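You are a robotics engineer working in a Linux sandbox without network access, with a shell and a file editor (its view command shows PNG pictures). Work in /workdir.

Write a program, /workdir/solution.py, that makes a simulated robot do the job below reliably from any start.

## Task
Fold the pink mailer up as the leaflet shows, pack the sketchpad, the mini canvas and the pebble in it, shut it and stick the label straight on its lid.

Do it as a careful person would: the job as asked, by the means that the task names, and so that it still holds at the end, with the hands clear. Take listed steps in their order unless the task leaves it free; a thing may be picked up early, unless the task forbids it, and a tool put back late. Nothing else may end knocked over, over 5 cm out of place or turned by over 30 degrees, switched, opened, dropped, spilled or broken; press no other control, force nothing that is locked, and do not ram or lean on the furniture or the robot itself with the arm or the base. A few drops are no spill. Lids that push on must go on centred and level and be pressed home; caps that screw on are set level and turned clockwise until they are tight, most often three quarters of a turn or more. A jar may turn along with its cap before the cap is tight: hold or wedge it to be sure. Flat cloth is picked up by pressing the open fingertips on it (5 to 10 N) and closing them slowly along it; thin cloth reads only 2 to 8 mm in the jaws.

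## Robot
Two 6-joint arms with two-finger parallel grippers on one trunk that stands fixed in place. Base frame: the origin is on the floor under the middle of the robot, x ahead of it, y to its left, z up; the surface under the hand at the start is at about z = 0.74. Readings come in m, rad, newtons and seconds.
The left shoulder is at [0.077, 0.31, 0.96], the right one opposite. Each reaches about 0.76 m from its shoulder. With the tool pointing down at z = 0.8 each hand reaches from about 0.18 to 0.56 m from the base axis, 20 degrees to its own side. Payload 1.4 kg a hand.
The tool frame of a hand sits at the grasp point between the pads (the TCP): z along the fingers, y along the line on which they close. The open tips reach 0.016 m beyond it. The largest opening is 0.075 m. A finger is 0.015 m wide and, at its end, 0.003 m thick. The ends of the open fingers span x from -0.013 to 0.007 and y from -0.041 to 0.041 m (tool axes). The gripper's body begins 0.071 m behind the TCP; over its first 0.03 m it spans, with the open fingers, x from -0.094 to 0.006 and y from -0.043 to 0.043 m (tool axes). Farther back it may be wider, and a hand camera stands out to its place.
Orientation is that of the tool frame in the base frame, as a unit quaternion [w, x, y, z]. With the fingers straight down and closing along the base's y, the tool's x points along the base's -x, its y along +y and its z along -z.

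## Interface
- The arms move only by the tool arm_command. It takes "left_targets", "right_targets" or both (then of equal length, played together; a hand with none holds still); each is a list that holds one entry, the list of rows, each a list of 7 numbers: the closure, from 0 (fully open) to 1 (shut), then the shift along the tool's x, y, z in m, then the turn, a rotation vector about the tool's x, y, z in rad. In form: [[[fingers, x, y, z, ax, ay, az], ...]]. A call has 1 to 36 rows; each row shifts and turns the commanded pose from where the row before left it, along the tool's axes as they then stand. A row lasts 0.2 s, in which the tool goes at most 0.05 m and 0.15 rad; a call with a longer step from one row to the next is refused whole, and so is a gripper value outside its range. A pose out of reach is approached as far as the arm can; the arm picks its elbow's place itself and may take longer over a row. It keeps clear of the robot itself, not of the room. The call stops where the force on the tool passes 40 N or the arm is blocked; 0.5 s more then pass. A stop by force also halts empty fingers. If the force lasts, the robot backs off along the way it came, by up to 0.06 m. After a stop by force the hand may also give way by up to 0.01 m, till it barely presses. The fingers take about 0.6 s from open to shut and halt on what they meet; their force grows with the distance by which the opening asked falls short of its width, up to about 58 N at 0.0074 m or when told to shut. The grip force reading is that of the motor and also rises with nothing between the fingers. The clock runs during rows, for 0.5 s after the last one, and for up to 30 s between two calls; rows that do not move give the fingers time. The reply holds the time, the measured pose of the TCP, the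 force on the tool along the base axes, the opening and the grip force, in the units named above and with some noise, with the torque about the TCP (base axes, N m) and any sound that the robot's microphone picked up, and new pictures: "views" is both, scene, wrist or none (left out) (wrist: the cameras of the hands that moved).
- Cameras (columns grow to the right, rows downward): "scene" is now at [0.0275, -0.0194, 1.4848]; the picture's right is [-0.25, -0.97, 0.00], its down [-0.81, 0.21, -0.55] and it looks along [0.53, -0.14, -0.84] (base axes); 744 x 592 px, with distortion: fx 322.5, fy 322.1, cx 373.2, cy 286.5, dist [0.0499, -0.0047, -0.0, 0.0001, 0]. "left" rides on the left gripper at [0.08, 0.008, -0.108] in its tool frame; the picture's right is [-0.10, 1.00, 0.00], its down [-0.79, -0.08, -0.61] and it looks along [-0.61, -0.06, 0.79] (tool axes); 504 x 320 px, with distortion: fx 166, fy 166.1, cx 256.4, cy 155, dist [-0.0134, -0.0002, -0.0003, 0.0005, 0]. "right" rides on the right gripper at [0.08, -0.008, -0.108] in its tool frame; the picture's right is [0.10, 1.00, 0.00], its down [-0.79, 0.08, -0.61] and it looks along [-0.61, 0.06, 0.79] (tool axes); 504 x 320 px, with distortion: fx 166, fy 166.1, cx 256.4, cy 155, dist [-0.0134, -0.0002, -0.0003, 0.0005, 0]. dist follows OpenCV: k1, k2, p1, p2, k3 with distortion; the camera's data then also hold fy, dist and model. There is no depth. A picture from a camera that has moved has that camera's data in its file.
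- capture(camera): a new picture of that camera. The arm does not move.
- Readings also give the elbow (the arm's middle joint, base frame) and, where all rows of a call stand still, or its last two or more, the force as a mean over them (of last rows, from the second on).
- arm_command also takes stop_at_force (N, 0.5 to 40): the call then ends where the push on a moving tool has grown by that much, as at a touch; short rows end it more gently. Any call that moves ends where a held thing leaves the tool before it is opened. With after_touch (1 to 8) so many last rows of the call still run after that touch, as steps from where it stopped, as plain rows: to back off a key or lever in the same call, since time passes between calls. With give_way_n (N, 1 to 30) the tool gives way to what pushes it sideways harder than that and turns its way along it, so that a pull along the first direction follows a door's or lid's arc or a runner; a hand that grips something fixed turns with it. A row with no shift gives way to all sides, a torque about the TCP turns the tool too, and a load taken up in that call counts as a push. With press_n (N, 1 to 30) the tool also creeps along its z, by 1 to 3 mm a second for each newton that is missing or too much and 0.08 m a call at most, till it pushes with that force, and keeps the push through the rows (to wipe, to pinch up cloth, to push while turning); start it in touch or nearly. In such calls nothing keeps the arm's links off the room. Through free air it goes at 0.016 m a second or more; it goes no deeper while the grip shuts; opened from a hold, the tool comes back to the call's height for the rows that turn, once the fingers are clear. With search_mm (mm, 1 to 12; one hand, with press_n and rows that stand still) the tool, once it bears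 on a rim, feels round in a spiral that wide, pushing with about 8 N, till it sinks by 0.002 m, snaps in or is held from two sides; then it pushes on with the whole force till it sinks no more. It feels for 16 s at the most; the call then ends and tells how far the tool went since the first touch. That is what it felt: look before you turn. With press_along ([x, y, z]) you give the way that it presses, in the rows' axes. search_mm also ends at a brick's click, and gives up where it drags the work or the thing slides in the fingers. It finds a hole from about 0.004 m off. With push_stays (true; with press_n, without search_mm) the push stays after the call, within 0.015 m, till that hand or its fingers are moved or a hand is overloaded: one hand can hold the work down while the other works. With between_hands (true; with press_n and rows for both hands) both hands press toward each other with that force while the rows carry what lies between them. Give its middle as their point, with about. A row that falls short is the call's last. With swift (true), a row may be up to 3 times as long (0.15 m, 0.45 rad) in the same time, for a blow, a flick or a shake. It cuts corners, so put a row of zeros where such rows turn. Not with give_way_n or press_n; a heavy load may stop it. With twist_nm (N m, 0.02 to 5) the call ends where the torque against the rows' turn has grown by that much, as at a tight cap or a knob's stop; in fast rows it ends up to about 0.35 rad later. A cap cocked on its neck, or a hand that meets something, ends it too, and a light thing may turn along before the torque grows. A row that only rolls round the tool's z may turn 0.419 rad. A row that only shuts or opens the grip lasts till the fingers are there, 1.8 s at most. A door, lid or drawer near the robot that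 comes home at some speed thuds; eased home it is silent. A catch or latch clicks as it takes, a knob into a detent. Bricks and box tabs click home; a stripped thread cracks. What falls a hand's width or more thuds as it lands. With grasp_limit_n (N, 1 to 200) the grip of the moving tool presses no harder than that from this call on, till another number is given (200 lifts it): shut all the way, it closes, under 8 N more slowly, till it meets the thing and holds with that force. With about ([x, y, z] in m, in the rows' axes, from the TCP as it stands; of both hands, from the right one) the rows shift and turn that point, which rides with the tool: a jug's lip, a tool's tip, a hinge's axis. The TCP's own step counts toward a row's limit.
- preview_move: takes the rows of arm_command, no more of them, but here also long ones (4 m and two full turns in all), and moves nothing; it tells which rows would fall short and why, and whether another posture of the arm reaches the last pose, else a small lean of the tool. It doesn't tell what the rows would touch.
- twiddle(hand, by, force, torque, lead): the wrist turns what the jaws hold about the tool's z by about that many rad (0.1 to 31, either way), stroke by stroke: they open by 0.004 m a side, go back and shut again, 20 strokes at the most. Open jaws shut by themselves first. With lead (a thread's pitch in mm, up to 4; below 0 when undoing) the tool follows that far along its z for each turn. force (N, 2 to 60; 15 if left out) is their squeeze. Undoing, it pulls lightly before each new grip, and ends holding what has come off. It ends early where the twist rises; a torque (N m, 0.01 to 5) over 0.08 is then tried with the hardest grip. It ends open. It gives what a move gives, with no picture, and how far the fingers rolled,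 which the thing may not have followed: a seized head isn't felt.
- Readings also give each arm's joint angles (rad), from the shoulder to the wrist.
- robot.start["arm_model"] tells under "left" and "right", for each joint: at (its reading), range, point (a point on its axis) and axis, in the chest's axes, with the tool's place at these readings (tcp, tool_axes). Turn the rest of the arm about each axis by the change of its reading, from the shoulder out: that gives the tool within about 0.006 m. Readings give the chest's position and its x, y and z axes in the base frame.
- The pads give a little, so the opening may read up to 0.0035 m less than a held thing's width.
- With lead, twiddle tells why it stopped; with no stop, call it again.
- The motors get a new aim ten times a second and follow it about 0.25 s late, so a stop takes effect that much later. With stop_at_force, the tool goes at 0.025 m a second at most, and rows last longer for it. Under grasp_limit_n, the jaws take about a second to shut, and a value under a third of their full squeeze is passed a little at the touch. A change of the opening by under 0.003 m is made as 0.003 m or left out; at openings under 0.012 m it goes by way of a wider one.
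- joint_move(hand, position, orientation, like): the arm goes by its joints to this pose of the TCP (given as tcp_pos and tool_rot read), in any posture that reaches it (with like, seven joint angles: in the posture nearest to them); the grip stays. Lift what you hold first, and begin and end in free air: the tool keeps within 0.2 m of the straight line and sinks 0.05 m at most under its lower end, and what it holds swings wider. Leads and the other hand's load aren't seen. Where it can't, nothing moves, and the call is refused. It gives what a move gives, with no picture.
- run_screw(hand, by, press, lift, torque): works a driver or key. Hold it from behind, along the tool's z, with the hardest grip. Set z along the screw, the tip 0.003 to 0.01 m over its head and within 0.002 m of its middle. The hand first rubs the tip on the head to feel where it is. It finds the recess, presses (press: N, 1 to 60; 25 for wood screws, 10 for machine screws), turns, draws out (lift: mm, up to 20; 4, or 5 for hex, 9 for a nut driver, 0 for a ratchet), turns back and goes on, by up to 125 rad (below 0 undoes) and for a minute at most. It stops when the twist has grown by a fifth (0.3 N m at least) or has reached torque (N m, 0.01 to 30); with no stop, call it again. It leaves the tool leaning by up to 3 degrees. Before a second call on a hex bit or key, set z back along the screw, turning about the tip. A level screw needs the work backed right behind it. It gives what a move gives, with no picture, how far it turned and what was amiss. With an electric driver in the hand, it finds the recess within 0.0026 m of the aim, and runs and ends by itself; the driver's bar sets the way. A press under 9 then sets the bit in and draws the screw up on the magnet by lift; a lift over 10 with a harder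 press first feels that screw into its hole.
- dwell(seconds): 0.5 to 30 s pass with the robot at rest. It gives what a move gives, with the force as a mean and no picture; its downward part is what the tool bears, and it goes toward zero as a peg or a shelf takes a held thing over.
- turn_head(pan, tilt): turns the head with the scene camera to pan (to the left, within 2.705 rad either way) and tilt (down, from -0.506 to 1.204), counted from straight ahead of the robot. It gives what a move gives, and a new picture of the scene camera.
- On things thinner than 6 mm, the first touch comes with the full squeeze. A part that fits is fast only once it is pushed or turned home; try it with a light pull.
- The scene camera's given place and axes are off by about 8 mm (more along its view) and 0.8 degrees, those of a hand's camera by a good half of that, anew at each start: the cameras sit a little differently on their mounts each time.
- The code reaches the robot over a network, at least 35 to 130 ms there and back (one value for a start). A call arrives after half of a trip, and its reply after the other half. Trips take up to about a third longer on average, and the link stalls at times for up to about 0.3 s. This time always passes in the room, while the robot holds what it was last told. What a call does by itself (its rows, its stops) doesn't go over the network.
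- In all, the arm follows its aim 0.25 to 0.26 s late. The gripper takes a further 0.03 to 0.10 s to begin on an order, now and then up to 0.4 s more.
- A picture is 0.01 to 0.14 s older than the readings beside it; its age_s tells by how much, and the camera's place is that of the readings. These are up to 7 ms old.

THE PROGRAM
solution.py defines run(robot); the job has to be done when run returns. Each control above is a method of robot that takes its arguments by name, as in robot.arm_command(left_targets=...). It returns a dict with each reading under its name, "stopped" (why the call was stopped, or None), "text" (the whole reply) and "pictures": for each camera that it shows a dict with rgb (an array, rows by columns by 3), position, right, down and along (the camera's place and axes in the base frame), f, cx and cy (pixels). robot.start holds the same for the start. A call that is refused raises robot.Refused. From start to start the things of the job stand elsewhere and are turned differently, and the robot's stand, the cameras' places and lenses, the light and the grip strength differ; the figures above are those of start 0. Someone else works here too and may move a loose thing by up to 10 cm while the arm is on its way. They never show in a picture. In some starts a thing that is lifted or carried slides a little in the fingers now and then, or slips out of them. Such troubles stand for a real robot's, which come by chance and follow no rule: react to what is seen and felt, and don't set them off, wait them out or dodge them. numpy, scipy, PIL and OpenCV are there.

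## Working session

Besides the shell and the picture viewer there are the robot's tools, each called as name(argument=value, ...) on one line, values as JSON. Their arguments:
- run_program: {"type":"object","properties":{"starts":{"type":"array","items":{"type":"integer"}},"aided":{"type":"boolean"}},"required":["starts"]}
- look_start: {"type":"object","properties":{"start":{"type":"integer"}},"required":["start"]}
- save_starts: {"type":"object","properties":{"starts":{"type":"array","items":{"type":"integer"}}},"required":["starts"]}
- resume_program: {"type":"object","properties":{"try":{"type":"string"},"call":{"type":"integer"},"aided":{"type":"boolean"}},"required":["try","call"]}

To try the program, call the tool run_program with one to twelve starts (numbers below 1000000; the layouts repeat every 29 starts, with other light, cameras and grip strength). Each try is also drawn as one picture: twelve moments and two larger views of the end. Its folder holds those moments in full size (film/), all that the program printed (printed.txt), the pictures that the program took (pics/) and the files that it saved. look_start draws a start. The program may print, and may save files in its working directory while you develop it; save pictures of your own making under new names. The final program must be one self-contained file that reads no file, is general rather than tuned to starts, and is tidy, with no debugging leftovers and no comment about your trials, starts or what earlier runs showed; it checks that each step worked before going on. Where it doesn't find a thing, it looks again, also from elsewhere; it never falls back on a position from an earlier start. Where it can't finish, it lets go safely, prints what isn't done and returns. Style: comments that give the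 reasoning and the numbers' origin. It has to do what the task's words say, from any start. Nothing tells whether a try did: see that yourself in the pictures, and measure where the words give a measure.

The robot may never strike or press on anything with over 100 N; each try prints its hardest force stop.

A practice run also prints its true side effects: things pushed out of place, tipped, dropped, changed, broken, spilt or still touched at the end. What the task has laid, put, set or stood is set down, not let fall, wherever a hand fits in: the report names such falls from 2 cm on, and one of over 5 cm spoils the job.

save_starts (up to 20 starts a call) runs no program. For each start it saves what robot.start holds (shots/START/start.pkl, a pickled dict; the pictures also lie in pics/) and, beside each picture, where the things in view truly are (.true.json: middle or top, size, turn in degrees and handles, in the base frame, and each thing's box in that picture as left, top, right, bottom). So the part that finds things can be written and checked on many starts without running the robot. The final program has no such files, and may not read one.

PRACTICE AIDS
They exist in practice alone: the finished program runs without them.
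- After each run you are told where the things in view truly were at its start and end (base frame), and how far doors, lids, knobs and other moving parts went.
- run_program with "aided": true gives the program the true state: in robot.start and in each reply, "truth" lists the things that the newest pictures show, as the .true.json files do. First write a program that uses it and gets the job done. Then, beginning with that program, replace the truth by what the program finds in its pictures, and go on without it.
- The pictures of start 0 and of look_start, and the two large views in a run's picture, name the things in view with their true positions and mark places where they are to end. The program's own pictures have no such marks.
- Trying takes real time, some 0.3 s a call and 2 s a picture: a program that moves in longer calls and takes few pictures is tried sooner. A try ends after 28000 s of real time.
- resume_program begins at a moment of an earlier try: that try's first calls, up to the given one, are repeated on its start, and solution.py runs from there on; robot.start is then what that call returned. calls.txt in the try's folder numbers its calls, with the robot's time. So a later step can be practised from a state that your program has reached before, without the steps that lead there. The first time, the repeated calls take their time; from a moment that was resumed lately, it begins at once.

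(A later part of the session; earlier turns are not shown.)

```bash
cd /workdir; cat src/kin.py src/model.py src/motion.py
```

```text
"""Folds the pink mailer, packs it, shuts it and labels it.

Lengths are in m and forces in N. Angles of the task are in degrees, those of joints in rad.

The mailer's frame has its origin under the middle of the base, X along the long side to the right, Y towards the lid
and Z up. s is -1 for its left side and 1 for its right, t is -1 for its front and 1 for its back.

Every step is a function of the rig that can also be rehearsed, that is, gone through on the model alone. That is how
a grip, a lean of the hand or a place for the mailer is chosen: by rehearsing the choices and taking one with room
to spare. Pictures before each touch correct both the mailer's place and the arms' own errors; pictures after it give
the creases' angles, and these decide which step comes next.
"""
import collections
import functools
import itertools
import math
import re

import cv2
import numpy as np
from scipy.spatial import cKDTree
from scipy.spatial.distance import cdist
from scipy.spatial.transform import Rotation


# ---------------------------------------------------------------------------------------------------------- geometry

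UP = np.array([0., 0., 1.])


def sin(degrees):
    return math.sin(math.radians(degrees))


def cos(degrees):
    return math.cos(math.radians(degrees))


def polar(r, degrees):
    return np.array([r * cos(degrees), r * sin(degrees)])


def wrap(degrees, period=360):
    return (degrees + period / 2) % period - period / 2


def length(v):
    return math.sqrt(np.dot(v, v))


def unit(v):
    return np.asarray(v, float) / length(v)


def cross(a, b):
    return np.array([a[1] * b[2] - a[2] * b[1], a[2] * b[0] - a[0] * b[2], a[0] * b[1] - a[1] * b[0]])


def rot(vector):
    return cv2.Rodrigues(np.asarray(vector, float))[0]


def spin(degrees):
    return rot(math.radians(degrees) * UP)


def rotvec(R):
    return Rotation.from_matrix(R).as_rotvec()


def pose(R=None, p=(0, 0, 0)):
    T = np.eye(4)
    if R is not None:
        T[:3, :3] = R
    T[:3, 3] = p
    return T


def inv(T):
    return pose(T[:3, :3].T, -T[:3, :3].T @ T[:3, 3])


def nudge(change):
    """The pose for a shift and a rotation vector."""
    return pose(rot(change[3:6]), change[:3])


def apply(T, points):
    return np.asarray(points, float) @ T[:3, :3].T + T[:3, 3]


def axes(z, x):
    """The rotation with that z axis whose x axis lies as near to x as it can."""
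    z = unit(z)
    x = unit(np.asarray(x, float) - z * np.dot(x, z))
    return np.array([x, cross(z, x), z]).T


def heading_of(T):
    return math.degrees(math.atan2(T[1, 0], T[0, 0]))


def between(A, B, share):
    turn = rotvec(A[:3, :3].T @ B[:3, :3])
    return pose(A[:3, :3] @ rot(share * turn), A[:3, 3] + share * (B[:3, 3] - A[:3, 3]))


def steps(A, B, shift, turn):
    """Into how many steps of at most that shift and that turn (rad) the way from A to B has to be cut."""
    angle = math.acos(max(-1., min(1., ((A[:3, :3] * B[:3, :3]).sum() - 1) / 2)))
    return max(1, math.ceil(length(B[:3, 3] - A[:3, 3]) / shift - 1e-6), math.ceil(angle / turn - 1e-4))


# -------------------------------------------------------------------------------------------------------------- arms

# The links and ranges of the arm_model in robot.start, without the third joint, which is fixed. A slew joint and three
# parallel pitch joints keep the arm in one upright plane, so that its angles for a pose can be had in closed form.
FOOT = np.array([.06, .3, .96])
SHOULDER, UPPER_ARM, FOREARM, CRANK, WRIST = .02, .264, .245, .06, .074
WRIST_TO_TCP = np.array([.044, 0, .166])
RANGES = np.array([[-2.583, 3.019], [-1.536, 2.06], [.035, 3.054], [-1.536, 1.536], [.035, 3.107], [-2.06, 2.06]])
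STRAIGHT_ELBOW = math.atan2(CRANK, FOREARM)

Linkage = collections.namedtuple('Linkage', 'tool points axes')


def linkage(s, q):
    """The tool's pose, and a point and the axis of each joint, of the left (s = -1) or the right arm."""
    out = np.array([math.cos(s * q[0]), math.sin(s * q[0]), 0])
    across = np.array([-out[1], out[0], 0])

    def ahead(pitch):
        return math.sin(pitch) * out + math.cos(pitch) * UP

    foot = FOOT * [1, -s, 1]
    shoulder = foot + SHOULDER * out
    elbow = shoulder + UPPER_ARM * ahead(q[1])
    wrist = elbow + FOREARM * ahead(q[1] + q[2]) - CRANK * ahead(q[1] + q[2] + math.pi / 2)
    along, normal = ahead(q[1] + q[2] + q[3]), ahead(q[1] + q[2] + q[3] + math.pi / 2)
    centre = wrist + WRIST * along
    z = s * math.cos(q[4]) * across + math.sin(q[4]) * along
    x = math.cos(q[5]) * normal + math.sin(s * q[5]) * cross(z, normal)
    R = np.array([x, cross(z, x), z]).T
    return Linkage(pose(R, centre + R @ WRIST_TO_TCP), np.array([foot, shoulder, elbow, wrist, centre, centre]),
                   np.array([s * UP, across, across, across, s * normal, s * z]))


def joints(s, T):
    """The angles for a pose of the tool, elbow up and wrist unflipped; beyond its reach the arm is straight."""
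    x, z = T[:3, 0], T[:3, 2]
    centre = T[:3, 3] - T[:3, :3] @ WRIST_TO_TCP - FOOT * [1, -s, 1]
    slew = math.atan2(centre[1], centre[0])
    out = np.array([math.cos(slew), math.sin(slew), 0])
    pitch = math.atan2(z @ out, z[2]) % (2 * math.pi)
    r, h = centre @ out - SHOULDER - WRIST * math.sin(pitch), centre[2] - WRIST * math.cos(pitch)
    fore = math.hypot(FOREARM, CRANK)
    bend = math.acos(max(-1., min(1., (r * r + h * h - UPPER_ARM ** 2 - fore ** 2) / (2 * UPPER_ARM * fore))))
    lift = math.atan2(r, h) - math.atan2(fore * math.sin(bend), UPPER_ARM + fore * math.cos(bend))
    normal = math.cos(pitch) * out - math.sin(pitch) * UP
    return np.array([s * slew, lift, bend + STRAIGHT_ELBOW, pitch - lift - bend - STRAIGHT_ELBOW,
                     math.acos(s * (z[1] * out[0] - z[0] * out[1])), s * math.atan2(x @ cross(z, normal), x @ normal)])


def jacobian(links, point):
    """How a point of the hand shifts (rows 0 to 2) and the hand turns (rows 3 to 5) with each joint."""
    return np.vstack([cross(links.axes.T, (point - links.points).T), links.axes.T])


# -------------------------------------------------------------------------------------------------------- the mailer

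TABLE = .74
CARD = .003
WALL = {-1: 'front', 1: 'back'}


def ear(t, s):
    return WALL[t] + ' ear', s


def panels():
    """The flat blank in mm, as measured in close pictures of it.

    name: (parent, a point of the crease, the way the panel extends from it, its cut edges as chains of points)
    The base has an angle too: the lid's weight rocks it up about its back crease when the back wall is part way up.
    """
    def mirrored(chain):
        return [(-x, y) for x, y in chain[::-1]]

    def corners(*points):
        return [[p] for p in points]

    front = [(90, -122)] + [(10 * cos(a), -122 + 10 * sin(a)) for a in (0, 30, 60)]
    tuck = [(77.5, 236.6)] + [(57.5 + 20 * cos(a), 275 + 20 * sin(a)) for a in (0, 22.5, 45, 67.5, 90)]
    blank = {'base': (None, (0, 59), (0, -1), corners((93.1, -59), (93.1, 59), (-93.1, 59), (-93.1, -59))),
             'front': ('base', (0, -59), (0, -1), [[(90, -59)], front + [(0, -112)] + mirrored(front), [(-90, -59)]]),
             'back': ('base', (0, 59), (0, 1), corners((90, 59), (90, 121.5), (-90, 121.5), (-90, 59))),
             'lid': ('back', (0, 121.5), (0, 1), corners((82, 121.5), (82, 236.6), (-82, 236.6), (-82, 121.5))),
             'tuck': ('lid', (0, 236.6), (0, 1), [tuck + mirrored(tuck)])}
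    back_ear = [(90, 61), (145.7, 61), (145.7, 104), (122, 120), (90, 120)]
    wing = [(82, 125), (100, 133), (117, 146), (130, 160), (137, 174), (137, 212), (82, 230)]
    for s in (-1, 1):
        for name, parent, x, chains in [
                ('front ear', 'front', 90, [[(x, -y) for x, y in back_ear]]),
                ('back ear', 'back', 90, [back_ear]),
                ('outer', 'base', 93.1, [[(93.1, -60.5), (156.3, -60.5)], [(156.3, 60.5), (93.1, 60.5)]]),
                ('top', ('outer', s), 156.3, corners((156.3, -60.5), (163.1, -56), (163.1, 56), (156.3, 60.5))),
                ('inner', ('top', s), 163.1, [[(163.1, -56), (225.2, -54), (225.2, 54), (163.1, 56)]]),
                ('wing', 'lid', 82, [wing])]:
            blank[name, s] = parent, (s * x, 0), (s, 0), [[(s * px, py) for px, py in chain] for chain in chains]
    return blank


PANELS = panels()
NAMES = list(PANELS)
OUTLINES = [np.vstack(chains) / 1000 for *_, chains in PANELS.values()]
SLOTS = [[(s * x, t * y) for x, y in ((85, 20), (85, 44), (88.5, 44), (88.5, 20), (85, 20))]
         for s in (-1, 1) for t in (-1, 1)]


def inside(points, outline):
    """Which of the points lie within the polygon (by counting crossings)."""
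    a, b = outline, np.roll(outline, 1, axis=0)
    x, y = points[:, :1], points[:, 1:2]
    passes = (a[:, 1] > y) != (b[:, 1] > y)
    return (passes & (x < a[:, 0] + (y - a[:, 1]) * (b[:, 0] - a[:, 0]) / (b[:, 1] - a[:, 1] + 1e-12))).sum(1) % 2 == 1


def around(outline, step):
    """Points along a polygon, at most a step apart."""
    return np.vstack([np.linspace(a, b, 1 + int(length(b - a) / step), endpoint=False)
                      for a, b in zip(outline, np.roll(outline, -1, axis=0))])


def spread_over(outline, step):
    """Points on a polygon's rim and within it, with z = 0."""
    lines = [np.arange(low + step, high - step / 2, step) for low, high in zip(outline.min(axis=0), outline.max(axis=0))]
    grid = np.dstack(np.meshgrid(*lines)).reshape(-1, 2)
    return np.pad(np.vstack([around(outline, step), grid[inside(grid, outline)]]), ((0, 0), (0, 1)))


def rectangle(width, depth):
    return np.array([(1, 1), (-1, 1), (-1, -1), (1, -1)]) * [width / 2, depth / 2]


SURFACES = [spread_over(outline, .018) for outline in OUTLINES]


def panel_poses(angles):
    """The pose of each panel's middle plane in the mailer's frame, for the creases' angles in the order of NAMES."""
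    poses = {}
    for (name, (parent, point, outward, _)), angle in zip(PANELS.items(), angles):
        R = rot(math.radians(angle) * np.array([outward[1], -outward[0], 0.]))
        p = np.array([*point, 0]) / 1000
        poses[name] = poses.get(parent, pose(p=[0, 0, CARD / 2])) @ pose(R, p - R @ p)
    return np.array(list(poses.values()))


def card_points(angles):
    return np.vstack([apply(T, points) for T, points in zip(panel_poses(angles), SURFACES)])


def on_table(x, y, yaw):
    return pose(spin(yaw), [x, y, TABLE])


def place_of(T):
    return np.array([T[0, 3], T[1, 3], heading_of(T)])


def rest_after(bend):
    """Where a crease springs back to: it is elastic up to 23 degrees and keeps two thirds of what goes beyond."""
    return max(0, .68 * (bend - 23))


class Mailer:
    """What is known of the mailer: its place (x, y, heading of its X) and the angles of its creases."""

    def __init__(self, place):
        self.place, self.angle, self.locked = np.array(place, float), dict.fromkeys(NAMES, 0.), ()
        self.loose, self.guesses = {}, [{}]

    @property
    def frame(self):
        return on_table(*self.place)

    def bend(self, angles):
        self.angle = {**self.angle, **angles}

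    def expect(self, loose, *guesses):
        """Notes which angles the coming move puts in doubt, and how it may leave them: as it should, or otherwise."""
        self.loose, self.guesses = loose, [*guesses, {name: self.angle[name] for name in loose}]

    def points(self, frame=None):
        return apply(self.frame if frame is None else frame, card_points(tuple(self.angle.values())))


# --------------------------------------------------------------------------------------------------------- waypoints

class Trouble(Exception):
    """A step can't be done, or hasn't gone as it should."""


OPEN = .075
HARD = 200                                   # the grasp limit that lifts the limit
TIP = np.array([.001, 0, .016])              # between the fingers' ends, in the tool's frame
FRONT = (0, -1, 0)


def downward(force):
    return 0, 0, -force


class Way:
    """A waypoint: the pose of the hand's point `at`, the opening asked of the jaws and the force wanted there."""

    def __init__(self, tip, at, grip, push=(0, 0, 0), speed=.2, turn=.65, wait=0):
        self.tip, self.at, self.grip, self.push = tip, np.asarray(at, float), grip, np.asarray(push, float)
        self.speed, self.turn, self.wait = speed, turn, wait

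    @property
    def tcp(self):
        return self.tip @ pose(p=-self.at)


def way_to(tcp, grip, **pace):
    return Way(tcp @ pose(p=TIP), TIP, grip, **pace)


def way(frame, tip, camera, lean=(0, 0), finger=None, gap=OPEN, grip=None, push=(0, 0, 0), back=0, **pace):
    """The waypoint for fingers that point down at tip, with everything given in the frame's axes.

    The camera is on the side that `camera` names and the hand leans by so many degrees towards X and Y. tip is the end
    of the finger on the side that `finger` names, or else the middle between the two, `back` up from their ends. The
    jaws are `gap` apart, though they may be told to go to `grip`.
    """
    R = rot([0, math.radians(lean[0]), 0]) @ rot([-math.radians(lean[1]), 0, 0]) @ axes(-UP, camera)
    side = 0 if finger is None else np.sign(R[:, 1] @ finger)
    return Way(frame @ pose(R, tip), TIP + [0, side * gap / 2, -back], gap if grip is None else grip,
               frame[:3, :3] @ np.asarray(push, float), **pace)


def pair(frame, a, b, camera, lean, share=0, grip=None, push=(0, 0, 0), **pace):
    """The waypoint with one fingertip at a and the other at b; the push acts at that share of the way from a to b."""
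    a, b = np.asarray(a, float), np.asarray(b, float)
    gap, line = length(b - a), unit(b - a)
    z = cross(line, camera)
    R = axes(-np.sign(z[2]) * z, cross(z, line))
    R = R @ rot([0, -math.radians(np.dot(lean, unit(R[:2, 0]))), 0])
    return Way(frame @ pose(R, a + share * (b - a)), TIP + [0, (share - .5) * gap * np.sign(R[:, 1] @ line), 0],
               gap if grip is None else grip, frame[:3, :3] @ np.asarray(push, float), **pace)


# ----------------------------------------------------------------------------------------------------------- one arm

# The joints are springs with friction: their stiffness (N m / rad) and how far (rad) each trails a slow command. A force
# is made by commanding as far beyond the touch as the springs need for it, which the noisy force reading can't upset.
STIFFNESS = np.array([80., 80., 80., 10., 10., 10.])
DEAD_BAND = np.array([.004, .011, .009, .005, .007, .006])

# Balls that stand for the arm: three on the forearm, two on the wrist, and these in the tool's frame for the gripper,
# its camera and its fingers. Against the shelf on the trunk, all from the wrist on count with their own radii.
HAND_BALLS = np.array([[-.044, 0, -.125], [-.044, 0, -.085], [.08, 0, -.108], [-.022, 0, -.04], [-.003, 0, 0]])
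RADII = np.array([.06, .05, .04, .063, .047, .047, .05, .025, .03, .006])
SHELF, SHELF_RADII = np.array([[-1, -.461, .847], [.201, .461, .86]]), np.array([.063, .047, .047, .009, -.002, .018, -.01])
< truncated lines 366-428 >
...Takes in what a picture has told: six offsets of the joints, then a shift and a turn of the hand."""
        self.offsets, self.rest = self.offsets + change[:6], self.rest @ nudge(change[6:])
        self.aim.tip = self.pose_at(self.q_aim) @ pose(p=self.aim.at)

    def balls(self, q):
        tool, (_, _, elbow, wrist, centre, _), _ = linkage(self.s, q)
        return np.vstack([elbow, (2 * elbow + wrist) / 3, (elbow + 2 * wrist) / 3, wrist, centre, apply(tool, HAND_BALLS)])

    def give(self, q, at, push):
        """How far the joints yield when the hand's point `at` pushes with that force."""
        if not push.any():
            return 0
        links = linkage(self.s, q)
        return push @ jacobian(links, apply(links.tool, at))[:3] / STIFFNESS

    def plan(self, ways):
        """Cuts the waypoints up into rows. Returns these, as (opening, pose to tell), and the state after them."""
        rows, q, told, A, grip = [], self.q_aim, self.told, self.aim, self.aim.grip
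        lead = np.clip(self.lead + 2 * (q - self.q), -DEAD_BAND, DEAD_BAND)
        for B in ways:
            count = max(min(steps(T, B.tip, .2 * B.speed, .2 * B.turn) for T in (A.tip, A.tcp @ pose(p=B.at))),
                        math.ceil(abs(B.grip - A.grip) / .03), math.ceil(length(B.push - A.push) / 8))
            for u in np.arange(1, count + 1) / count:
                at, before = A.at + u * (B.at - A.at), q
                q = self.solve(between(A.tip, B.tip, u) @ pose(p=-at))
                lead = np.clip(lead + 3 * (q - before), -DEAD_BAND, DEAD_BAND)
                beyond = q + lead + self.give(q, at, A.push + u * (B.push - A.push))
                goal = linkage(self.s, np.clip(beyond, RANGES[:, 0] + .01, RANGES[:, 1] - .01)).tool
                # The jaws don't make changes of under 3 mm truly, so small ones are saved up.
                wanted = A.grip + u * (B.grip - A.grip)
                if u == 1 or min(abs(wanted - grip), abs(wanted - B.grip)) >= .004:
                    grip = wanted
                parts = steps(told, goal, .048, .145)
                rows += [(grip, between(told, goal, (k + 1) / parts)) for k in range(parts)]
                told = goal
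            rows += rows[-1:] * B.wait
            A = B
        return rows, (A, q, lead)

    def row(self, grip, goal):
        step = inv(self.told) @ goal
        self.grip, self.told = grip, goal
        return [float(np.clip(1 - grip / OPEN, 0, 1)), *step[:3, 3].tolist(), *rotvec(step[:3, :3]).tolist()]

    def resume(self, rows):
        """The rest of a move that was stopped, led in from where the hand has been left."""
        (grip, goal), self.told, self.exact = rows[0], linkage(self.s, self.q).tool, False
        count = steps(self.told, goal, .03, .12)
        return [(grip, between(self.told, goal, (k + 1) / count)) for k in range(count)] + rows[1:]


# ----------------------------------------------------------------------------------------------------------- the rig

class Rig:
    """The robot and what is known of its surroundings. It carries moves out or, while rehearsing, only weighs them."""

    def __init__(self, robot):
        self.robot, self.heard = robot, ''
        self.arms = self.left, self.right = Arm('left', robot.start), Arm('right', robot.start)
        self.box, self.desk = Mailer((.45, -.15, -90)), Desk()      # somewhere ahead, till it has been found
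        self.doubt, self.head_error = np.diag(DOUBT ** 2), np.eye(4)
        self.rehearsing, self.ease, self.floor, self.slack, self.why = False, 1, 0, 0, ''

    def other(self, arm):
        return self.left if arm is self.right else self.right

    def call(self, control, **arguments):
        try:
            reply = getattr(self.robot, control)(**arguments)
        except self.robot.Refused as refusal:
            for arm in self.arms:
                arm.rebase(arm.grip)
            raise Trouble(f'refused: {refusal}') from None
        self.heard += ''.join(re.findall(r'heard:.*', reply['text']))
        for arm in self.arms:
            if arm.side + '_opening' in reply:
                arm.read(reply)
        return reply

    # Rehearsing

    def need(self, room, least, plenty, why):
        """Notes how much room a rehearsed move has for something: an ease of 0 at the least, of 1 where it has plenty."""
        ease = (room - least) / (plenty - least) + self.slack
        if self.rehearsing and ease < self.ease:
            self.ease, self.why = ease, why
            if ease <= self.floor:
                raise Trouble('no room: ' + why)

    def ease_of(self, step, *arguments, floor=0):
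        """Goes through a step without moving. Returns its least ease, or 0 as soon as that is no more than floor."""
        saved = [(part, dict(vars(part))) for part in (self, self.box, self.desk, *self.arms)]
        self.rehearsing, self.ease, self.floor = True, 1, floor
        try:
            step(self, *arguments)
            return self.ease
        except Trouble:
            return 0
        finally:
            why = self.why
            for part, state in saved:
                vars(part).update(state)
            self.why = why

    def choose(self, step, options, costs=None):
        """The arguments for which the step has most ease; a cost of 1 halves that. Without costs, earlier ones are cheaper."""
        options = list(options)
        weights = .5 ** (np.linspace(0, 1, len(options)) if costs is None else np.asarray(costs))
        least, most = (self.floor, self.ease) if self.rehearsing else (0, 1)
        best, merit = None, 0
        for k in np.argsort(-weights, kind='stable'):
            if merit >= most * weights[k]:
                break
            ease = self.ease_of(step, *options[k], floor=max(least, merit / weights[k]))
            if ease > 0:
                best, merit = options[k], min(ease, most) * weights[k]
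        if best is None and not (self.rehearsing or self.slack):
            # Rather than give up, it uses up the safety margins.
            self.slack = .35
            try:
                return self.choose(step, options, costs)
            finally:
                self.slack = 0
        if best is None:
            raise Trouble(f'no room to {step.__name__.replace("_", " ")}: {self.why}')
        trace_choice(self, step, best)  #dev
        return best

    def do(self, step, options, costs=None):
        return step(self, *self.choose(step, options, costs))

    def trunk_gap(self, balls):
        outside = np.maximum(0, np.maximum(SHELF[0] - balls[3:], balls[3:] - SHELF[1]))
        return (np.linalg.norm(outside, axis=1) - SHELF_RADII).min()

    def arms_gap(self, arm, balls):
        other = self.other(arm)
        return (cdist(balls, other.balls(other.q_aim)) - RADII[:, None] - RADII).min()

    def weigh(self, arm, w):
        """Rehearses one waypoint. The hand's way round the card is part of each step; the forearm's is checked here."""
        tcp = w.tcp
        q = arm.solve(tcp)
        beyond = q + arm.give(q, w.at, w.push)
        # A nearly straight elbow and a wrist near its singular poses follow their commands badly.
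        self.need(min(q[2], beyond[2]) - STRAIGHT_ELBOW, .25, .5, 'out of reach')
        self.need(min((beyond - RANGES[:, 0]).min(), (RANGES[:, 1] - beyond).min()), .04, .16, 'a joint ends')
        self.need(min(q[4], math.pi - q[4]), .25, .4, 'the wrist is singular')
        balls = arm.balls(beyond)
        self.need(self.trunk_gap(balls), .008, .025, 'the trunk')
        self.need(self.arms_gap(arm, balls), .005, .025, 'the other arm')
        self.need(apply(tcp, CORNERS)[:, 2].min() - TABLE, .002, .008, 'the table')
        things = self.desk.points
        gap = max(w.grip, 2 * abs(w.at[1]))
        self.need(min(hand_gap(tcp, gap, things), ball_gap(balls[:5], RADII[:5], things)), -.002, .018, 'other things')
        self.need(ball_gap(balls[1:4], RADII[1:4] - .015, self.box.points()), 0, .015, 'the mailer')
        arm.q_aim, arm.aim = q, w

    # Moving

    def move(self, arm, *ways, squeeze=None):
        """Takes a hand through waypoints, in straight lines. squeeze is the grasp limit from now on."""
        if self.rehearsing:
            for w in ways:
                self.weigh(arm, w)
            return
        rows, state = arm.plan(ways)
        queues = {arm: rows}
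        while queues:
            count = min(36, max(map(len, queues.values())))
            arguments = {'grasp_limit_n': squeeze} if squeeze and len(queues) == 1 else {}
            for a, rows in queues.items():
                arguments[a.side + '_targets'] = [[a.row(*row) for row in (rows + rows[-1:] * count)[:count]]]
            reply = self.call('arm_command', **arguments)
            slip = re.search(r'row (\d+).*left the tool', reply['stopped'] or '')
            if slip and not arm.load:
                # Card that slides from between the pads ends a call as a lost grip does, and both hands stop pushing.
                queues = {a: a.resume(queues.get(a, [])[int(slip[1]):] or [(a.grip, a.told)]) for a in self.arms}
            elif reply['stopped'] or 'out of reach' in reply['text']:
                for a in self.arms if reply['stopped'] else queues:
                    a.rebase(a.grip)
                trace(self, arm, reply)  #dev
                raise Trouble(reply['stopped'] or 'out of reach')
            else:
                queues = {a: rows[count:] for a, rows in queues.items() if rows[count:]}
        arm.aim, arm.q_aim, arm.lead = state
        trace(self, arm, reply)  #dev

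    def trimmed(self, arm, w):
        """The waypoint, moved against the error with which the hand has reached its last one."""
        if not self.rehearsing:
            w.tip[:3, 3] -= arm.lag
        return w

    def clasp(self, arm, opening, squeeze=HARD):
        """Moves the jaws alone; such a row lasts till they are there."""
        if not self.rehearsing:
            reply = self.call('arm_command', grasp_limit_n=squeeze, **{arm.side + '_targets': [[arm.row(opening, arm.told)]]})
            trace(self, arm, reply)  #dev
        arm.aim = Way(arm.aim.tip, arm.aim.at, opening, arm.aim.push)

    def free_room(self, arm, q, opening, points):
        """The least gap between the arm and anything at all, for moves through the air."""
        tcp, balls = arm.pose_at(q), arm.balls(q)
        tip = apply(tcp, TIP)
        return min(hand_gap(tcp, opening, points), ball_gap(balls[:5], RADII[:5] - .01, points),
                   ball_gap([tip], arm.load, points) if arm.load else 1, self.trunk_gap(balls), self.arms_gap(arm, balls),
                   apply(tcp, CORNERS)[:, 2].min() - TABLE, tip[2] - opening / 2 * abs(tcp[2, 1]) - TABLE)

    def route(self, arm, goal, opening):
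        """Joint angles that lead to the goal through the air: straight, or by way of higher poses at either end."""
        points = np.vstack([self.desk.points, self.box.points()])
        ends = [(arm.pose_at(q), self.free_room(arm, q, opening, points)) for q in (arm.q_aim, goal)]

        def sound(q):
            return (q > RANGES[:, 0] + .03).all() and (q < RANGES[:, 1] - .03).all() and .2 < q[4] < 2.95

        def above(q, tcp):
            shifts = [h * way_out for h in (.04, .09, .16) for way_out in (UP, -tcp[:3, 2])]
            return [tuple(p) for p in [q] + [arm.solve(pose(p=d) @ tcp) for d in shifts] if p is q or sound(p)]

        def line(a, b, step=.035):
            # Each joint counts with its lever to the farthest part of the hand.
            return np.linspace(a, b, 2 + int(abs(np.subtract(b, a)) @ [.5, .5, .4, .25, .2, .1] / step))

        @functools.lru_cache(maxsize=None)
        def spare(a, b):
            # 3 cm are wanted, since the arm cuts corners, but near the ends no more than these have themselves.
            least = 1
            for q in line(a, b):
                p = arm.pose_at(q)[:3, 3]
                wanted = min(.03, *(gap + .3 * length(p - tcp[:3, 3]) for tcp, gap in ends)) - .004
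                least = min(least, self.free_room(arm, q, opening, points) - wanted)
            return least

        # Between the two ends, the hand may also pass a pose that is drawn in and up.
        highs = [(), *((((arm.q_aim[0] + goal[0]) / 2, lift, 1.4, 1.2, 1.57, (arm.q_aim[5] + goal[5]) / 2),) for lift in (.3, 0))]
        routes = [(tuple(arm.q_aim), a, *high, b, tuple(goal))
                  for a in above(arm.q_aim, ends[0][0]) for b in above(goal, ends[1][0]) for high in highs]
        routes.sort(key=lambda route: sum(len(line(a, b)) for a, b in zip(route, route[1:]) if a != b))
        best, most = None, -np.inf
        for route in routes:
            least = 0
            for leg in sorted(zip(route, route[1:]), key=lambda leg: len(line(*leg))):
                least = min(least, spare(*leg)) if least > most else least
            if least > most:
                best, most = route, least
            if most >= 0:
                break
        trace_route(self, arm, best, most)  #dev
        return [line(a, b, .06)[1:] for a, b in zip(best, best[1:]) if a != b]

    def travel(self, arm, w):
        if self.rehearsing:
            return self.weigh(arm, w)
        opening = arm.opening if arm.load else w.grip
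        legs = self.route(arm, arm.solve(w.tcp), max(arm.opening, opening))
        ways = [way_to(arm.pose_at(q), arm.aim.grip if leg is legs[0] and len(legs) > 1 else w.grip, speed=.22, turn=.7)
                for leg in legs for q in leg]
        self.move(arm, *ways[:-1], Way(w.tip, w.at, w.grip, speed=.1, turn=.4), squeeze=None if arm.load else HARD)
        if not arm.exact:
            # Rows only add to the commanded pose. A joint move sets it outright, which settles what a stop left open.
            x, y, z, scalar = Rotation.from_matrix(arm.told[:3, :3]).as_quat()
            self.call('joint_move', hand=arm.side, position=arm.told[:3, 3].tolist(), orientation=[scalar, x, y, z],
                      like=np.insert(arm.q_aim, 2, 0).tolist())
            arm.exact = True

    def park(self, arm):
        """Takes an arm aside, clear of the work and of the head camera's view."""
        w = way(np.eye(4), [.23, -arm.s * .49, .97], (-1, 0, 0), gap=OPEN, grip=arm.aim.grip)
        if length(arm.aim.tip[:3, 3] - w.tip[:3, 3]) > .03:
            if self.rehearsing:
                arm.q_aim, arm.aim = arm.solve(w.tcp), w
            else:
                self.travel(arm, w)

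    def jump(self, arm, w):
        """Brings a hand to a waypoint through the air, after the other one has made way, unless that one is at work."""
        other = self.other(arm)
        self.release(arm)
        if not (other.let_go or other.load):
            self.park(other)
        self.travel(arm, w)

    def release(self, *arms):
        for arm in arms:
            let_go, arm.let_go, arm.hold = arm.let_go, None, None
            if let_go:
                let_go()
```

```bash
cd /workdir; sed -n 68,135p src/motion.py
```

```text
HAND_BALLS = np.array([[-.044, 0, -.125], [-.044, 0, -.085], [.08, 0, -.108], [-.022, 0, -.04], [-.003, 0, 0]])
RADII = np.array([.06, .05, .04, .063, .047, .047, .05, .025, .03, .006])
SHELF, SHELF_RADII = np.array([[-1, -.461, .847], [.201, .461, .86]]), np.array([.063, .047, .047, .009, -.002, .018, -.01])
# The corners of the gripper's body and of the camera, which reach the table first when the hand leans.
CORNERS = np.array(list(itertools.product((-.094, .006), (-.043, .043), (-.071, -.101)))
                   + list(itertools.product((.06, .1), (-.025, .025), (-.09, -.125))))


def hand_gap(tcp, opening, points):
    """How far the nearest of the points is from the fingers, the gripper's body and the camera, or a little less.

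    A finger is straight on the camera's side, slopes at 45 degrees on the other, and thickens outwards.
    """
    P = (points - tcp[:3, 3]) @ tcp[:3, :3]
    P = P[(P * P).sum(axis=1) < .25 ** 2]
    x, y, up = P[:, 0], abs(P[:, 1]), TIP[2] - P[:, 2]
    beyond = y - opening / 2
    finger = np.max([x - .0065, (-.004 - up - x) / 1.41, -up, up - .087, -beyond,
                     beyond - np.interp(up, (0, .02, .045), (.003, .006, .015))], axis=0)
    body = np.max([x - .006, -.094 - x, y - .045, .087 - up, up - .19], axis=0)
    camera = np.max([-x, x - .1, y - .025, .106 - up, up - .141], axis=0)
    return np.min([finger, body, camera], initial=.1)


def ball_gap(centres, radii, points):
    return (np.sqrt(cdist(centres, points, 'sqeuclidean').min(axis=1, initial=1)) - radii).min()


class Arm:
    """One arm. Poses are where the hand really is, as far as pictures have shown; only `told` is in the motors' terms."""

    def __init__(self, side, start):
        self.side, self.s = side, 1 if side == 'right' else -1
        self.offsets, self.rest = np.zeros(6), np.eye(4)
        self.read(start)
        self.rebase(self.opening)
        self.mount, self.mount_errors = inv(self.told) @ View(start['pictures'][side]).pose, []
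        self.hold, self.let_go = None, None  # how it holds the mailer, and how to let go of it
        self.load = 0                        # the radius of what it carries

    def read(self, reply):
        self.q = np.delete(reply[self.side + '_joint angles'], 2)
        self.opening = reply[self.side + '_opening']

    def pose_at(self, q):
        return linkage(self.s, q + self.offsets).tool @ self.rest

    def solve(self, tcp):
        return joints(self.s, tcp @ inv(self.rest)) - self.offsets

    @property
    def tcp(self):
        return self.pose_at(self.q)

    @property
    def lag(self):
        """From the last waypoint to where its point of the hand has come to rest."""
        return apply(self.tcp, self.aim.at) - self.aim.tip[:3, 3]

    def rebase(self, grip):
        """Goes on from where the hand stands, as the controller does after a stop, give or take some millimetres."""
        self.told, self.grip, self.exact = linkage(self.s, self.q).tool, grip, False
        self.aim, self.q_aim, self.lead = way_to(self.tcp, grip), self.q, np.zeros(6)

    def correct(self, change):
        """Takes in what a picture has told: six offsets of the joints, then a shift and a turn of the hand."""
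        self.offsets, self.rest = self.offsets + change[:6], self.rest @ nudge(change[6:])
        self.aim.tip = self.pose_at(self.q_aim) @ pose(p=self.aim.at)
```

```bash
cd /workdir; cat src/sight.py
```

```text
# ---------------------------------------------------------------------------------------------------------- pictures

PINK, GREEN = .07, -.045         # limits of View.hue, which is about 0.13 on the card and -0.09 on the table


class View:
    """A picture with its camera."""

    def __init__(self, picture):
        self.pose = pose(axes(picture['along'], picture['right']), picture['position'])
        self.focal = np.array([picture['f'], picture.get('fy', picture['f'])])
        self.centre = np.array([picture['cx'], picture['cy']])
        self.distortion = picture.get('dist', (0, 0))
        self.rgb = cv2.GaussianBlur(np.asarray(picture['rgb'], np.float32), (0, 0), .8)
        self.grey = self.rgb.mean(axis=2)
        self.magenta = self.rgb[..., 0] + self.rgb[..., 2] - 2 * self.rgb[..., 1]
        self.hue = self.magenta / (3 * self.grey + 20)

    def stretch(self, p):
        r = (p * p).sum(axis=-1, keepdims=True)
        return 1 + self.distortion[0] * r + self.distortion[1] * r * r

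    def pixels(self, points):
        """Where points, given in the camera's frame, show in the picture."""
        p = np.clip(points[..., :2] / np.maximum(points[..., 2:], .01), -2.5, 2.5)
        return self.centre + self.focal * p * self.stretch(p)

    def rays(self, uv):
        p = seen = (np.asarray(uv, float) - self.centre) / self.focal
        for _ in range(5):
            p = seen / self.stretch(p)
        return np.concatenate([p, np.ones_like(p[..., :1])], axis=-1)

    @staticmethod
    def sample(image, uv):
        uv = uv.astype(np.float32)
        return cv2.remap(image, uv[..., 0], uv[..., 1], cv2.INTER_LINEAR, borderMode=cv2.BORDER_REPLICATE)

    def holds(self, uv):
        return ((uv > 3) & (uv < np.array(self.grey.shape[::-1]) - 4)).all(axis=-1)

    def chart(self, frame, half, cell):
        """A square grid about the origin of the frame's XY plane, and where its points show in the picture."""
        grid = square_grid(half, cell)
        return grid, self.pixels(apply(inv(self.pose) @ frame, np.pad(grid, ((0, 0), (0, 0), (0, 1)))))


def square_grid(half, cell):
    line = cell * np.arange(-round(half / cell), round(half / cell) + 1)
    return np.dstack(np.meshgrid(line, line))


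# ------------------------------------------------------------------------------------ laying the model on a picture

def edge_samples(step=.004):
    """Points along all cut edges: their panel, their place on the flat blank and the normal that leaves the card."""
    panel, place, normal = [], [], []
    for i, name in enumerate(NAMES):
        slot = name == 'base'
        for chain in SLOTS if slot else PANELS[name][3]:
            chain = np.array(chain) / 1000
            for a, b in zip(chain, chain[1:]):
                n = unit([b[1] - a[1], a[0] - b[0]])
                if inside(((a + b) / 2 + .001 * n)[None], chain if slot else OUTLINES[i])[0] != slot:
                    n = -n
                for p in np.linspace(a, b, round(length(b - a) / step - .2) + 2)[1:-1]:
                    panel.append(i)
                    place.append([*p, 0])
                    normal.append([*n, 0])
    return np.array(panel), np.array(place), np.array(normal)


EDGE_PANEL, EDGE_PLACE, EDGE_NORMAL = edge_samples()

Fit = collections.namedtuple('Fit', 'change doubt hits misses')


def each(poses, points):
    return np.einsum('nij,nj->ni', poses[:, :3, :3], points) + poses[:, :3, 3]


def first_hit(poses, rays):
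    """How far along each ray from the camera the nearest panel lies (poses in the camera's frame)."""
    depth = np.full(len(rays), np.inf)
    for T, outline in zip(poses, OUTLINES):
        t = T[:3, 3] @ T[:3, 2] / (rays @ T[:3, 2] + 1e-12)
        P = (t[:, None] * rays - T[:3, 3]) @ T[:3, :2]
        hit = (t > .02) & (t < depth) & (P >= outline.min(axis=0)).all(axis=1) & (P <= outline.max(axis=0)).all(axis=1)
        hit[hit] = inside(P[hit], outline)
        depth[hit] = t[hit]
    return depth


def edges_in_view(view, poses):
    """The samples that should show as a border of pink: their indices, places on the near face and normals in the picture.

    Pink ends where the table lies behind an edge and, less surely, at a slot and where the card's brown cut side shows.
    Also returns which samples are of the first kind.
    """
    T = poses[EDGE_PANEL]
    sight = each(T, EDGE_PLACE)
    facing = -(T[:, :3, 2] * sight).sum(axis=1) / np.linalg.norm(sight, axis=1)
    place = EDGE_PLACE + np.sign(facing)[:, None] * [0, 0, CARD / 2]
    P = each(T, place)
    uv = view.pixels(P)
    along = view.pixels(each(T, place + .001 * np.cross(EDGE_NORMAL, UP))) - uv
    across = view.pixels(each(T, place + .001 * EDGE_NORMAL)) - uv
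    normal = along[:, ::-1] * [1, -1] / (np.linalg.norm(along, axis=1, keepdims=True) + 1e-9)
    normal *= np.sign((normal * across).sum(axis=1, keepdims=True))
    free = first_hit(poses, P / P[:, 2:]) > P[:, 2] - .002
    outline = np.isinf(first_hit(poses, view.rays(uv + 2 * normal)))
    cut_shows = ((view.pixels(each(T, 2 * EDGE_PLACE - place)) - uv) * normal).sum(axis=1) > 1.2
    for s in (-1, 1):
        # An inner wall that is home fills the slots beside it.
        foot = apply(inv(poses[0]) @ poses[NAMES.index(('inner', s))], [s * .2252, 0, 0])
        free &= ~((EDGE_PANEL == 0) & (abs(EDGE_PLACE[:, 0] - foot[0]) < .015) & (foot[2] < .015))
    keep = np.flatnonzero((P[:, 2] > .04) & view.holds(uv) & free & (outline | cut_shows | (EDGE_PANEL == 0)) & (abs(facing) > .08))
    return keep, place[keep], normal[keep], outline[keep]


def borders(view, uv, normal, reach):
    """How far along each normal (px) the nearest place lies where pink ends; nan if there is none within reach."""
    offsets = np.arange(-reach - 2, reach + 2.5, .5)
    line = uv[:, None] + offsets[:, None] * normal[:, None]
    magenta, hue = view.sample(view.magenta, line), view.sample(view.hue, line)
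    fall = magenta[:, 2:-6] - magenta[:, 6:-2]
    before, after = hue[:, :-8], np.minimum(hue[:, 6:-2], hue[:, 8:])
    peak = np.zeros_like(fall, bool)
    peak[:, 1:-1] = (fall[:, 1:-1] >= fall[:, :-2]) & (fall[:, 1:-1] > fall[:, 2:])
    good = peak & (before > PINK) & (after < .62 * before) & (fall > 8) & view.holds(line[:, 4:-4])
    best = np.where(good, abs(offsets[4:-4]), np.inf).argmin(axis=1).clip(1, fall.shape[1] - 2)
    rows = np.arange(len(uv))
    a, b, c = (fall[rows, best + k] for k in (-1, 0, 1))
    return np.where(good[rows, best], offsets[4 + best] + .25 * (a - c) / np.minimum(a - 2 * b + c, -1e-6), np.nan)


def align(view, poses_for, sigma):
    """Finds the changes, of spread sigma, that lay the model's edges on the picture's, from coarse to fine.

    poses_for(changes) gives the panels' poses in the camera's frame.
    """
    x, count = np.zeros(len(sigma)), len(sigma)
    for reach in (28, 28, 20, 14, 9, 6, 4, 3):
        keep, place, normal, outline = edges_in_view(view, poses_for(x))
        if len(keep) < 20:
            return Fit(x, np.diag(sigma ** 2), 0, 0)

        def image(x):
            return view.pixels(each(poses_for(x)[EDGE_PANEL[keep]], place))

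        uv = image(x)
        gap = borders(view, uv, normal, reach)
        seen = np.isfinite(gap)
        J = np.column_stack([100 * ((image(x + .01 * d) - uv) * normal).sum(axis=1) for d in np.diag(sigma)])[seen]
        step, scale = np.zeros(count), reach / 2
        for _ in range(6):
            weight = 1 / (1 + ((gap[seen] - J @ step) / scale) ** 2) ** 2 / (4 * scale ** 2 + 1)
            H = J.T @ (weight[:, None] * J) + np.eye(count)
            step = np.linalg.solve(H, J.T @ (weight * gap[seen]) - x / sigma)
            scale = max(.8 * scale, .7)
        x = x + step * sigma
    hits = np.zeros(len(keep), bool)
    hits[seen] = abs(gap[seen] - J @ step) < 1.3
    # Where neither pink nor the green table lies on the card's side of an edge, an arm hides it.
    hue = view.sample(view.hue, (image(x) - 1.5 * normal)[None])[0]
    misses = (~hits & ((hue > PINK) | (hue < GREEN))) * np.where(outline, 1, .3)
    INFO[hits.sum(), misses.sum()] = image(x), hits, misses  #dev
    return Fit(x, np.linalg.inv(H) * np.outer(sigma, sigma), hits.sum(), misses.sum())


def cover(view, poses):
    """Pink pixels less green ones within the model's silhouette."""
    mask = np.zeros(view.hue.shape, np.uint8)
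    for T, outline in zip(poses, OUTLINES):
        ring = view.pixels(around(outline, .02) @ T[:3, :2].T + T[:3, 3])
        cv2.fillPoly(mask, [np.round(4 * ring).astype(np.int32)], 1, shift=2)
    hue = view.hue[mask > 0]
    return (hue > PINK).sum() - (hue < GREEN).sum()


# A finger's last 20 mm as its camera sees it: x, distance from the pad's plane, z (mm), and the samples on each stretch.
FINGER = np.array([(-20, .7, -1), (-4, .3, 14.5), (6.5, .25, 16), (6.5, 3.1, 16), (6.5, 6.8, -4)]) / 1000
FINGER_SAMPLES = (8, 5, 3, 10)


def mount_error(view, tool, opening):
    """The shift of a camera on its hand that lays the fingers' outline on its picture; None if that doesn't show well."""
    place, along = [], []
    for side in (-1, 1):
        points = FINGER * [1, side, 1] + [0, side * opening / 2, 0]
        for a, b, count in zip(points, points[1:], FINGER_SAMPLES):
            place += [a + u * (b - a) for u in (np.arange(count) + .5) / count]
            along += [side * unit(b - a)] * count
    place, along, to_camera = np.array(place), np.array(along), inv(view.pose) @ tool

    def image(shift):
        return view.pixels(apply(to_camera, place - shift))

    normal = (image(-.001 * along) - image(0))[:, ::-1] * [1, -1]
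    normal /= np.linalg.norm(normal, axis=1, keepdims=True)
    # A coarse search over shifts of the picture comes first, since the mount may be off by more than a fingertip's width.
    light, shifts = np.log(view.grey + 10), square_grid(10, .5).reshape(-1, 2)
    uv = image(0) + shifts[:, None]
    coarse = shifts[np.minimum(view.sample(light, uv + normal) - view.sample(light, uv - normal), .3).sum(axis=1).argmax()]
    shift, offsets = np.zeros(3), np.arange(-2.5, 2.6, .1)
    for _ in range(4):
        line = (image(shift) + coarse)[:, None] + offsets[:, None] * normal[:, None]
        slope = view.sample(view.grey, line + .7 * normal[:, None]) - view.sample(view.grey, line - .7 * normal[:, None])
        gap = offsets[slope.argmax(axis=1)]
        weight = (slope.max(axis=1) > 6) / (1 + gap ** 2) ** 2
        J = np.column_stack([1e4 * ((image(shift + 1e-4 * d) - image(shift)) * normal).sum(axis=1) for d in np.eye(3)])
        shift = shift + np.linalg.solve(J.T @ (weight[:, None] * J) + 4e3 * np.eye(3), J.T @ (weight * (gap + normal @ coarse)))
        coarse = np.zeros(2)
    return shift if (weight > .5).mean() > .9 else None


def take_picture(G, arm, towards=None):
    """A view from a hand, or (arm None) from the head turned towards a place, with the camera where it really is.

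    Also returns the pose of what carries the camera, and the camera's mount on that.
    """
    if arm is None:
        x, y = towards[:2]
        tilt = min(1.15, math.atan2(1.48 - TABLE, math.hypot(x, y)))
        view = View(G.call('turn_head', pan=math.atan2(y, x), tilt=tilt)['pictures']['scene'])
        carrier, mount = view.pose @ G.head_error, np.eye(4)
    else:
        view = View(G.call('capture', camera=arm.side)['pictures'][arm.side])
        read = view.pose @ inv(arm.mount)
        if arm.opening > .03 and len(arm.mount_errors) < 5 and not arm.load:
            error = mount_error(view, read, arm.opening)
            arm.mount_errors += [] if error is None else [error]
        carrier = read @ inv(linkage(arm.s, arm.q).tool) @ arm.tcp
        mount = pose(p=np.median(arm.mount_errors or [np.zeros(3)], axis=0)) @ arm.mount
    view.pose = carrier @ mount
    return view, carrier, mount


def fit_mailer(box, view, carrier, mount, root, loose, guesses):
    """Fits the carrier's error and the mailer's place (together root times the first nine changes), and the angles.

    loose gives the spread of the angles that are in doubt. Of the guesses for them, the one that fits best wins.
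    """
    sigma = np.r_[np.ones(9), [loose.get(name, .1 if name == 'base' else 1.5) for name in NAMES]]
    results = []
    for guess in guesses:
        angles = np.array([guess.get(name, box.angle[name]) for name in NAMES], float)
        folded = functools.lru_cache(maxsize=4)(lambda change: panel_poses(angles + change))

        def poses_for(x):
            change = root @ x[:9]
            return inv(carrier @ nudge(change) @ mount) @ on_table(*box.place + change[6:]) @ folded(tuple(x[9:]))

        fit = align(view, poses_for, sigma)
        score = fit.hits - fit.misses + cover(view, poses_for(fit.change)) / 15
        results.append((score, fit, angles + fit.change[9:]))
    return max(results, key=lambda result: result[0])[1:]


# What the pictures keep up to date, by its spread at the start: for each arm the joints' offsets and what these leave
# unexplained at the hand, the head camera's error, and the mailer's place. The hand's part wanders between pictures.
DOUBT = np.array(([.02] * 3 + [.04] * 3 + [.003] * 3 + [.012] * 3) * 2 + [.008] * 3 + [.015] * 3 + [.02, .02, 5])
WANDER = np.array([.001] * 3 + [.004] * 3)


def sight(G, arm, slide=.004, loose=None, guesses=({},), picture=None):
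    """One step of a Kalman filter: a picture of the mailer corrects the robot's errors, the place and the angles.

    slide is how far the mailer may have moved since the last one. Returns whether the model could be laid on it.
    """
    if G.rehearsing:
        return True
    if FAKE: return True  #dev
    view, carrier, mount = picture or take_picture(G, arm, G.box.place)
    J, noise = np.zeros((9, len(DOUBT))), np.zeros(len(DOUBT))
    J[6:, 30:], noise[30:] = np.eye(3), (slide, slide, 400 * slide)
    if arm:
        k = 12 * G.arms.index(arm)
        J[:6, k:k + 6] = np.kron(np.eye(2), carrier[:3, :3].T) @ jacobian(linkage(arm.s, arm.q + arm.offsets), carrier[:3, 3])
        J[:6, k + 6:k + 12], noise[k + 6:k + 12] = np.eye(6), WANDER
    else:
        J[:6, 24:30] = np.eye(6)
    G.doubt = G.doubt + np.diag(noise ** 2)
    best = None
    for widen in (0, 4):
        doubt = G.doubt + np.diag((widen * noise) ** 2)
        root = np.linalg.cholesky(J @ doubt @ J.T)
        fit, angles = fit_mailer(G.box, view, carrier, mount, root, loose or {}, guesses)
        if best is None or fit.hits - fit.misses > best[0].hits - best[0].misses + 10:
            best = fit, angles, doubt, root
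        if fit.hits > 4 * fit.misses:
            break
    fit, angles, doubt, root = best
    good = fit.hits > max(50, 2 * fit.misses)
    if good:
        gain = doubt @ J.T @ np.linalg.inv(root.T)
        change = gain @ fit.change[:9]
        G.doubt = doubt - gain @ (np.eye(9) - fit.doubt[:9, :9]) @ gain.T
        G.left.correct(change[:12])
        G.right.correct(change[12:24])
        G.head_error = G.head_error @ nudge(change[24:30])
        G.box.place = G.box.place + change[30:]
        G.box.bend(dict(zip(NAMES, angles)))
    trace_look(G, arm, view, fit, loose or {}, good, root @ fit.change[:9])  #dev
    return good


def look(G, arm, slide=.004, loose=None, guesses=({},)):
    if not sight(G, arm, slide, loose, guesses):
        raise Trouble('the mailer is not as it was thought to be')


def check(G, arm, slide=.004):
    """Looks how the last move has left the creases; a rehearsal takes it that they are as they should be."""
    box = G.box
    box.bend(box.guesses[0])
    look(G, arm, slide, box.loose, box.guesses)
    box.expect({})
```

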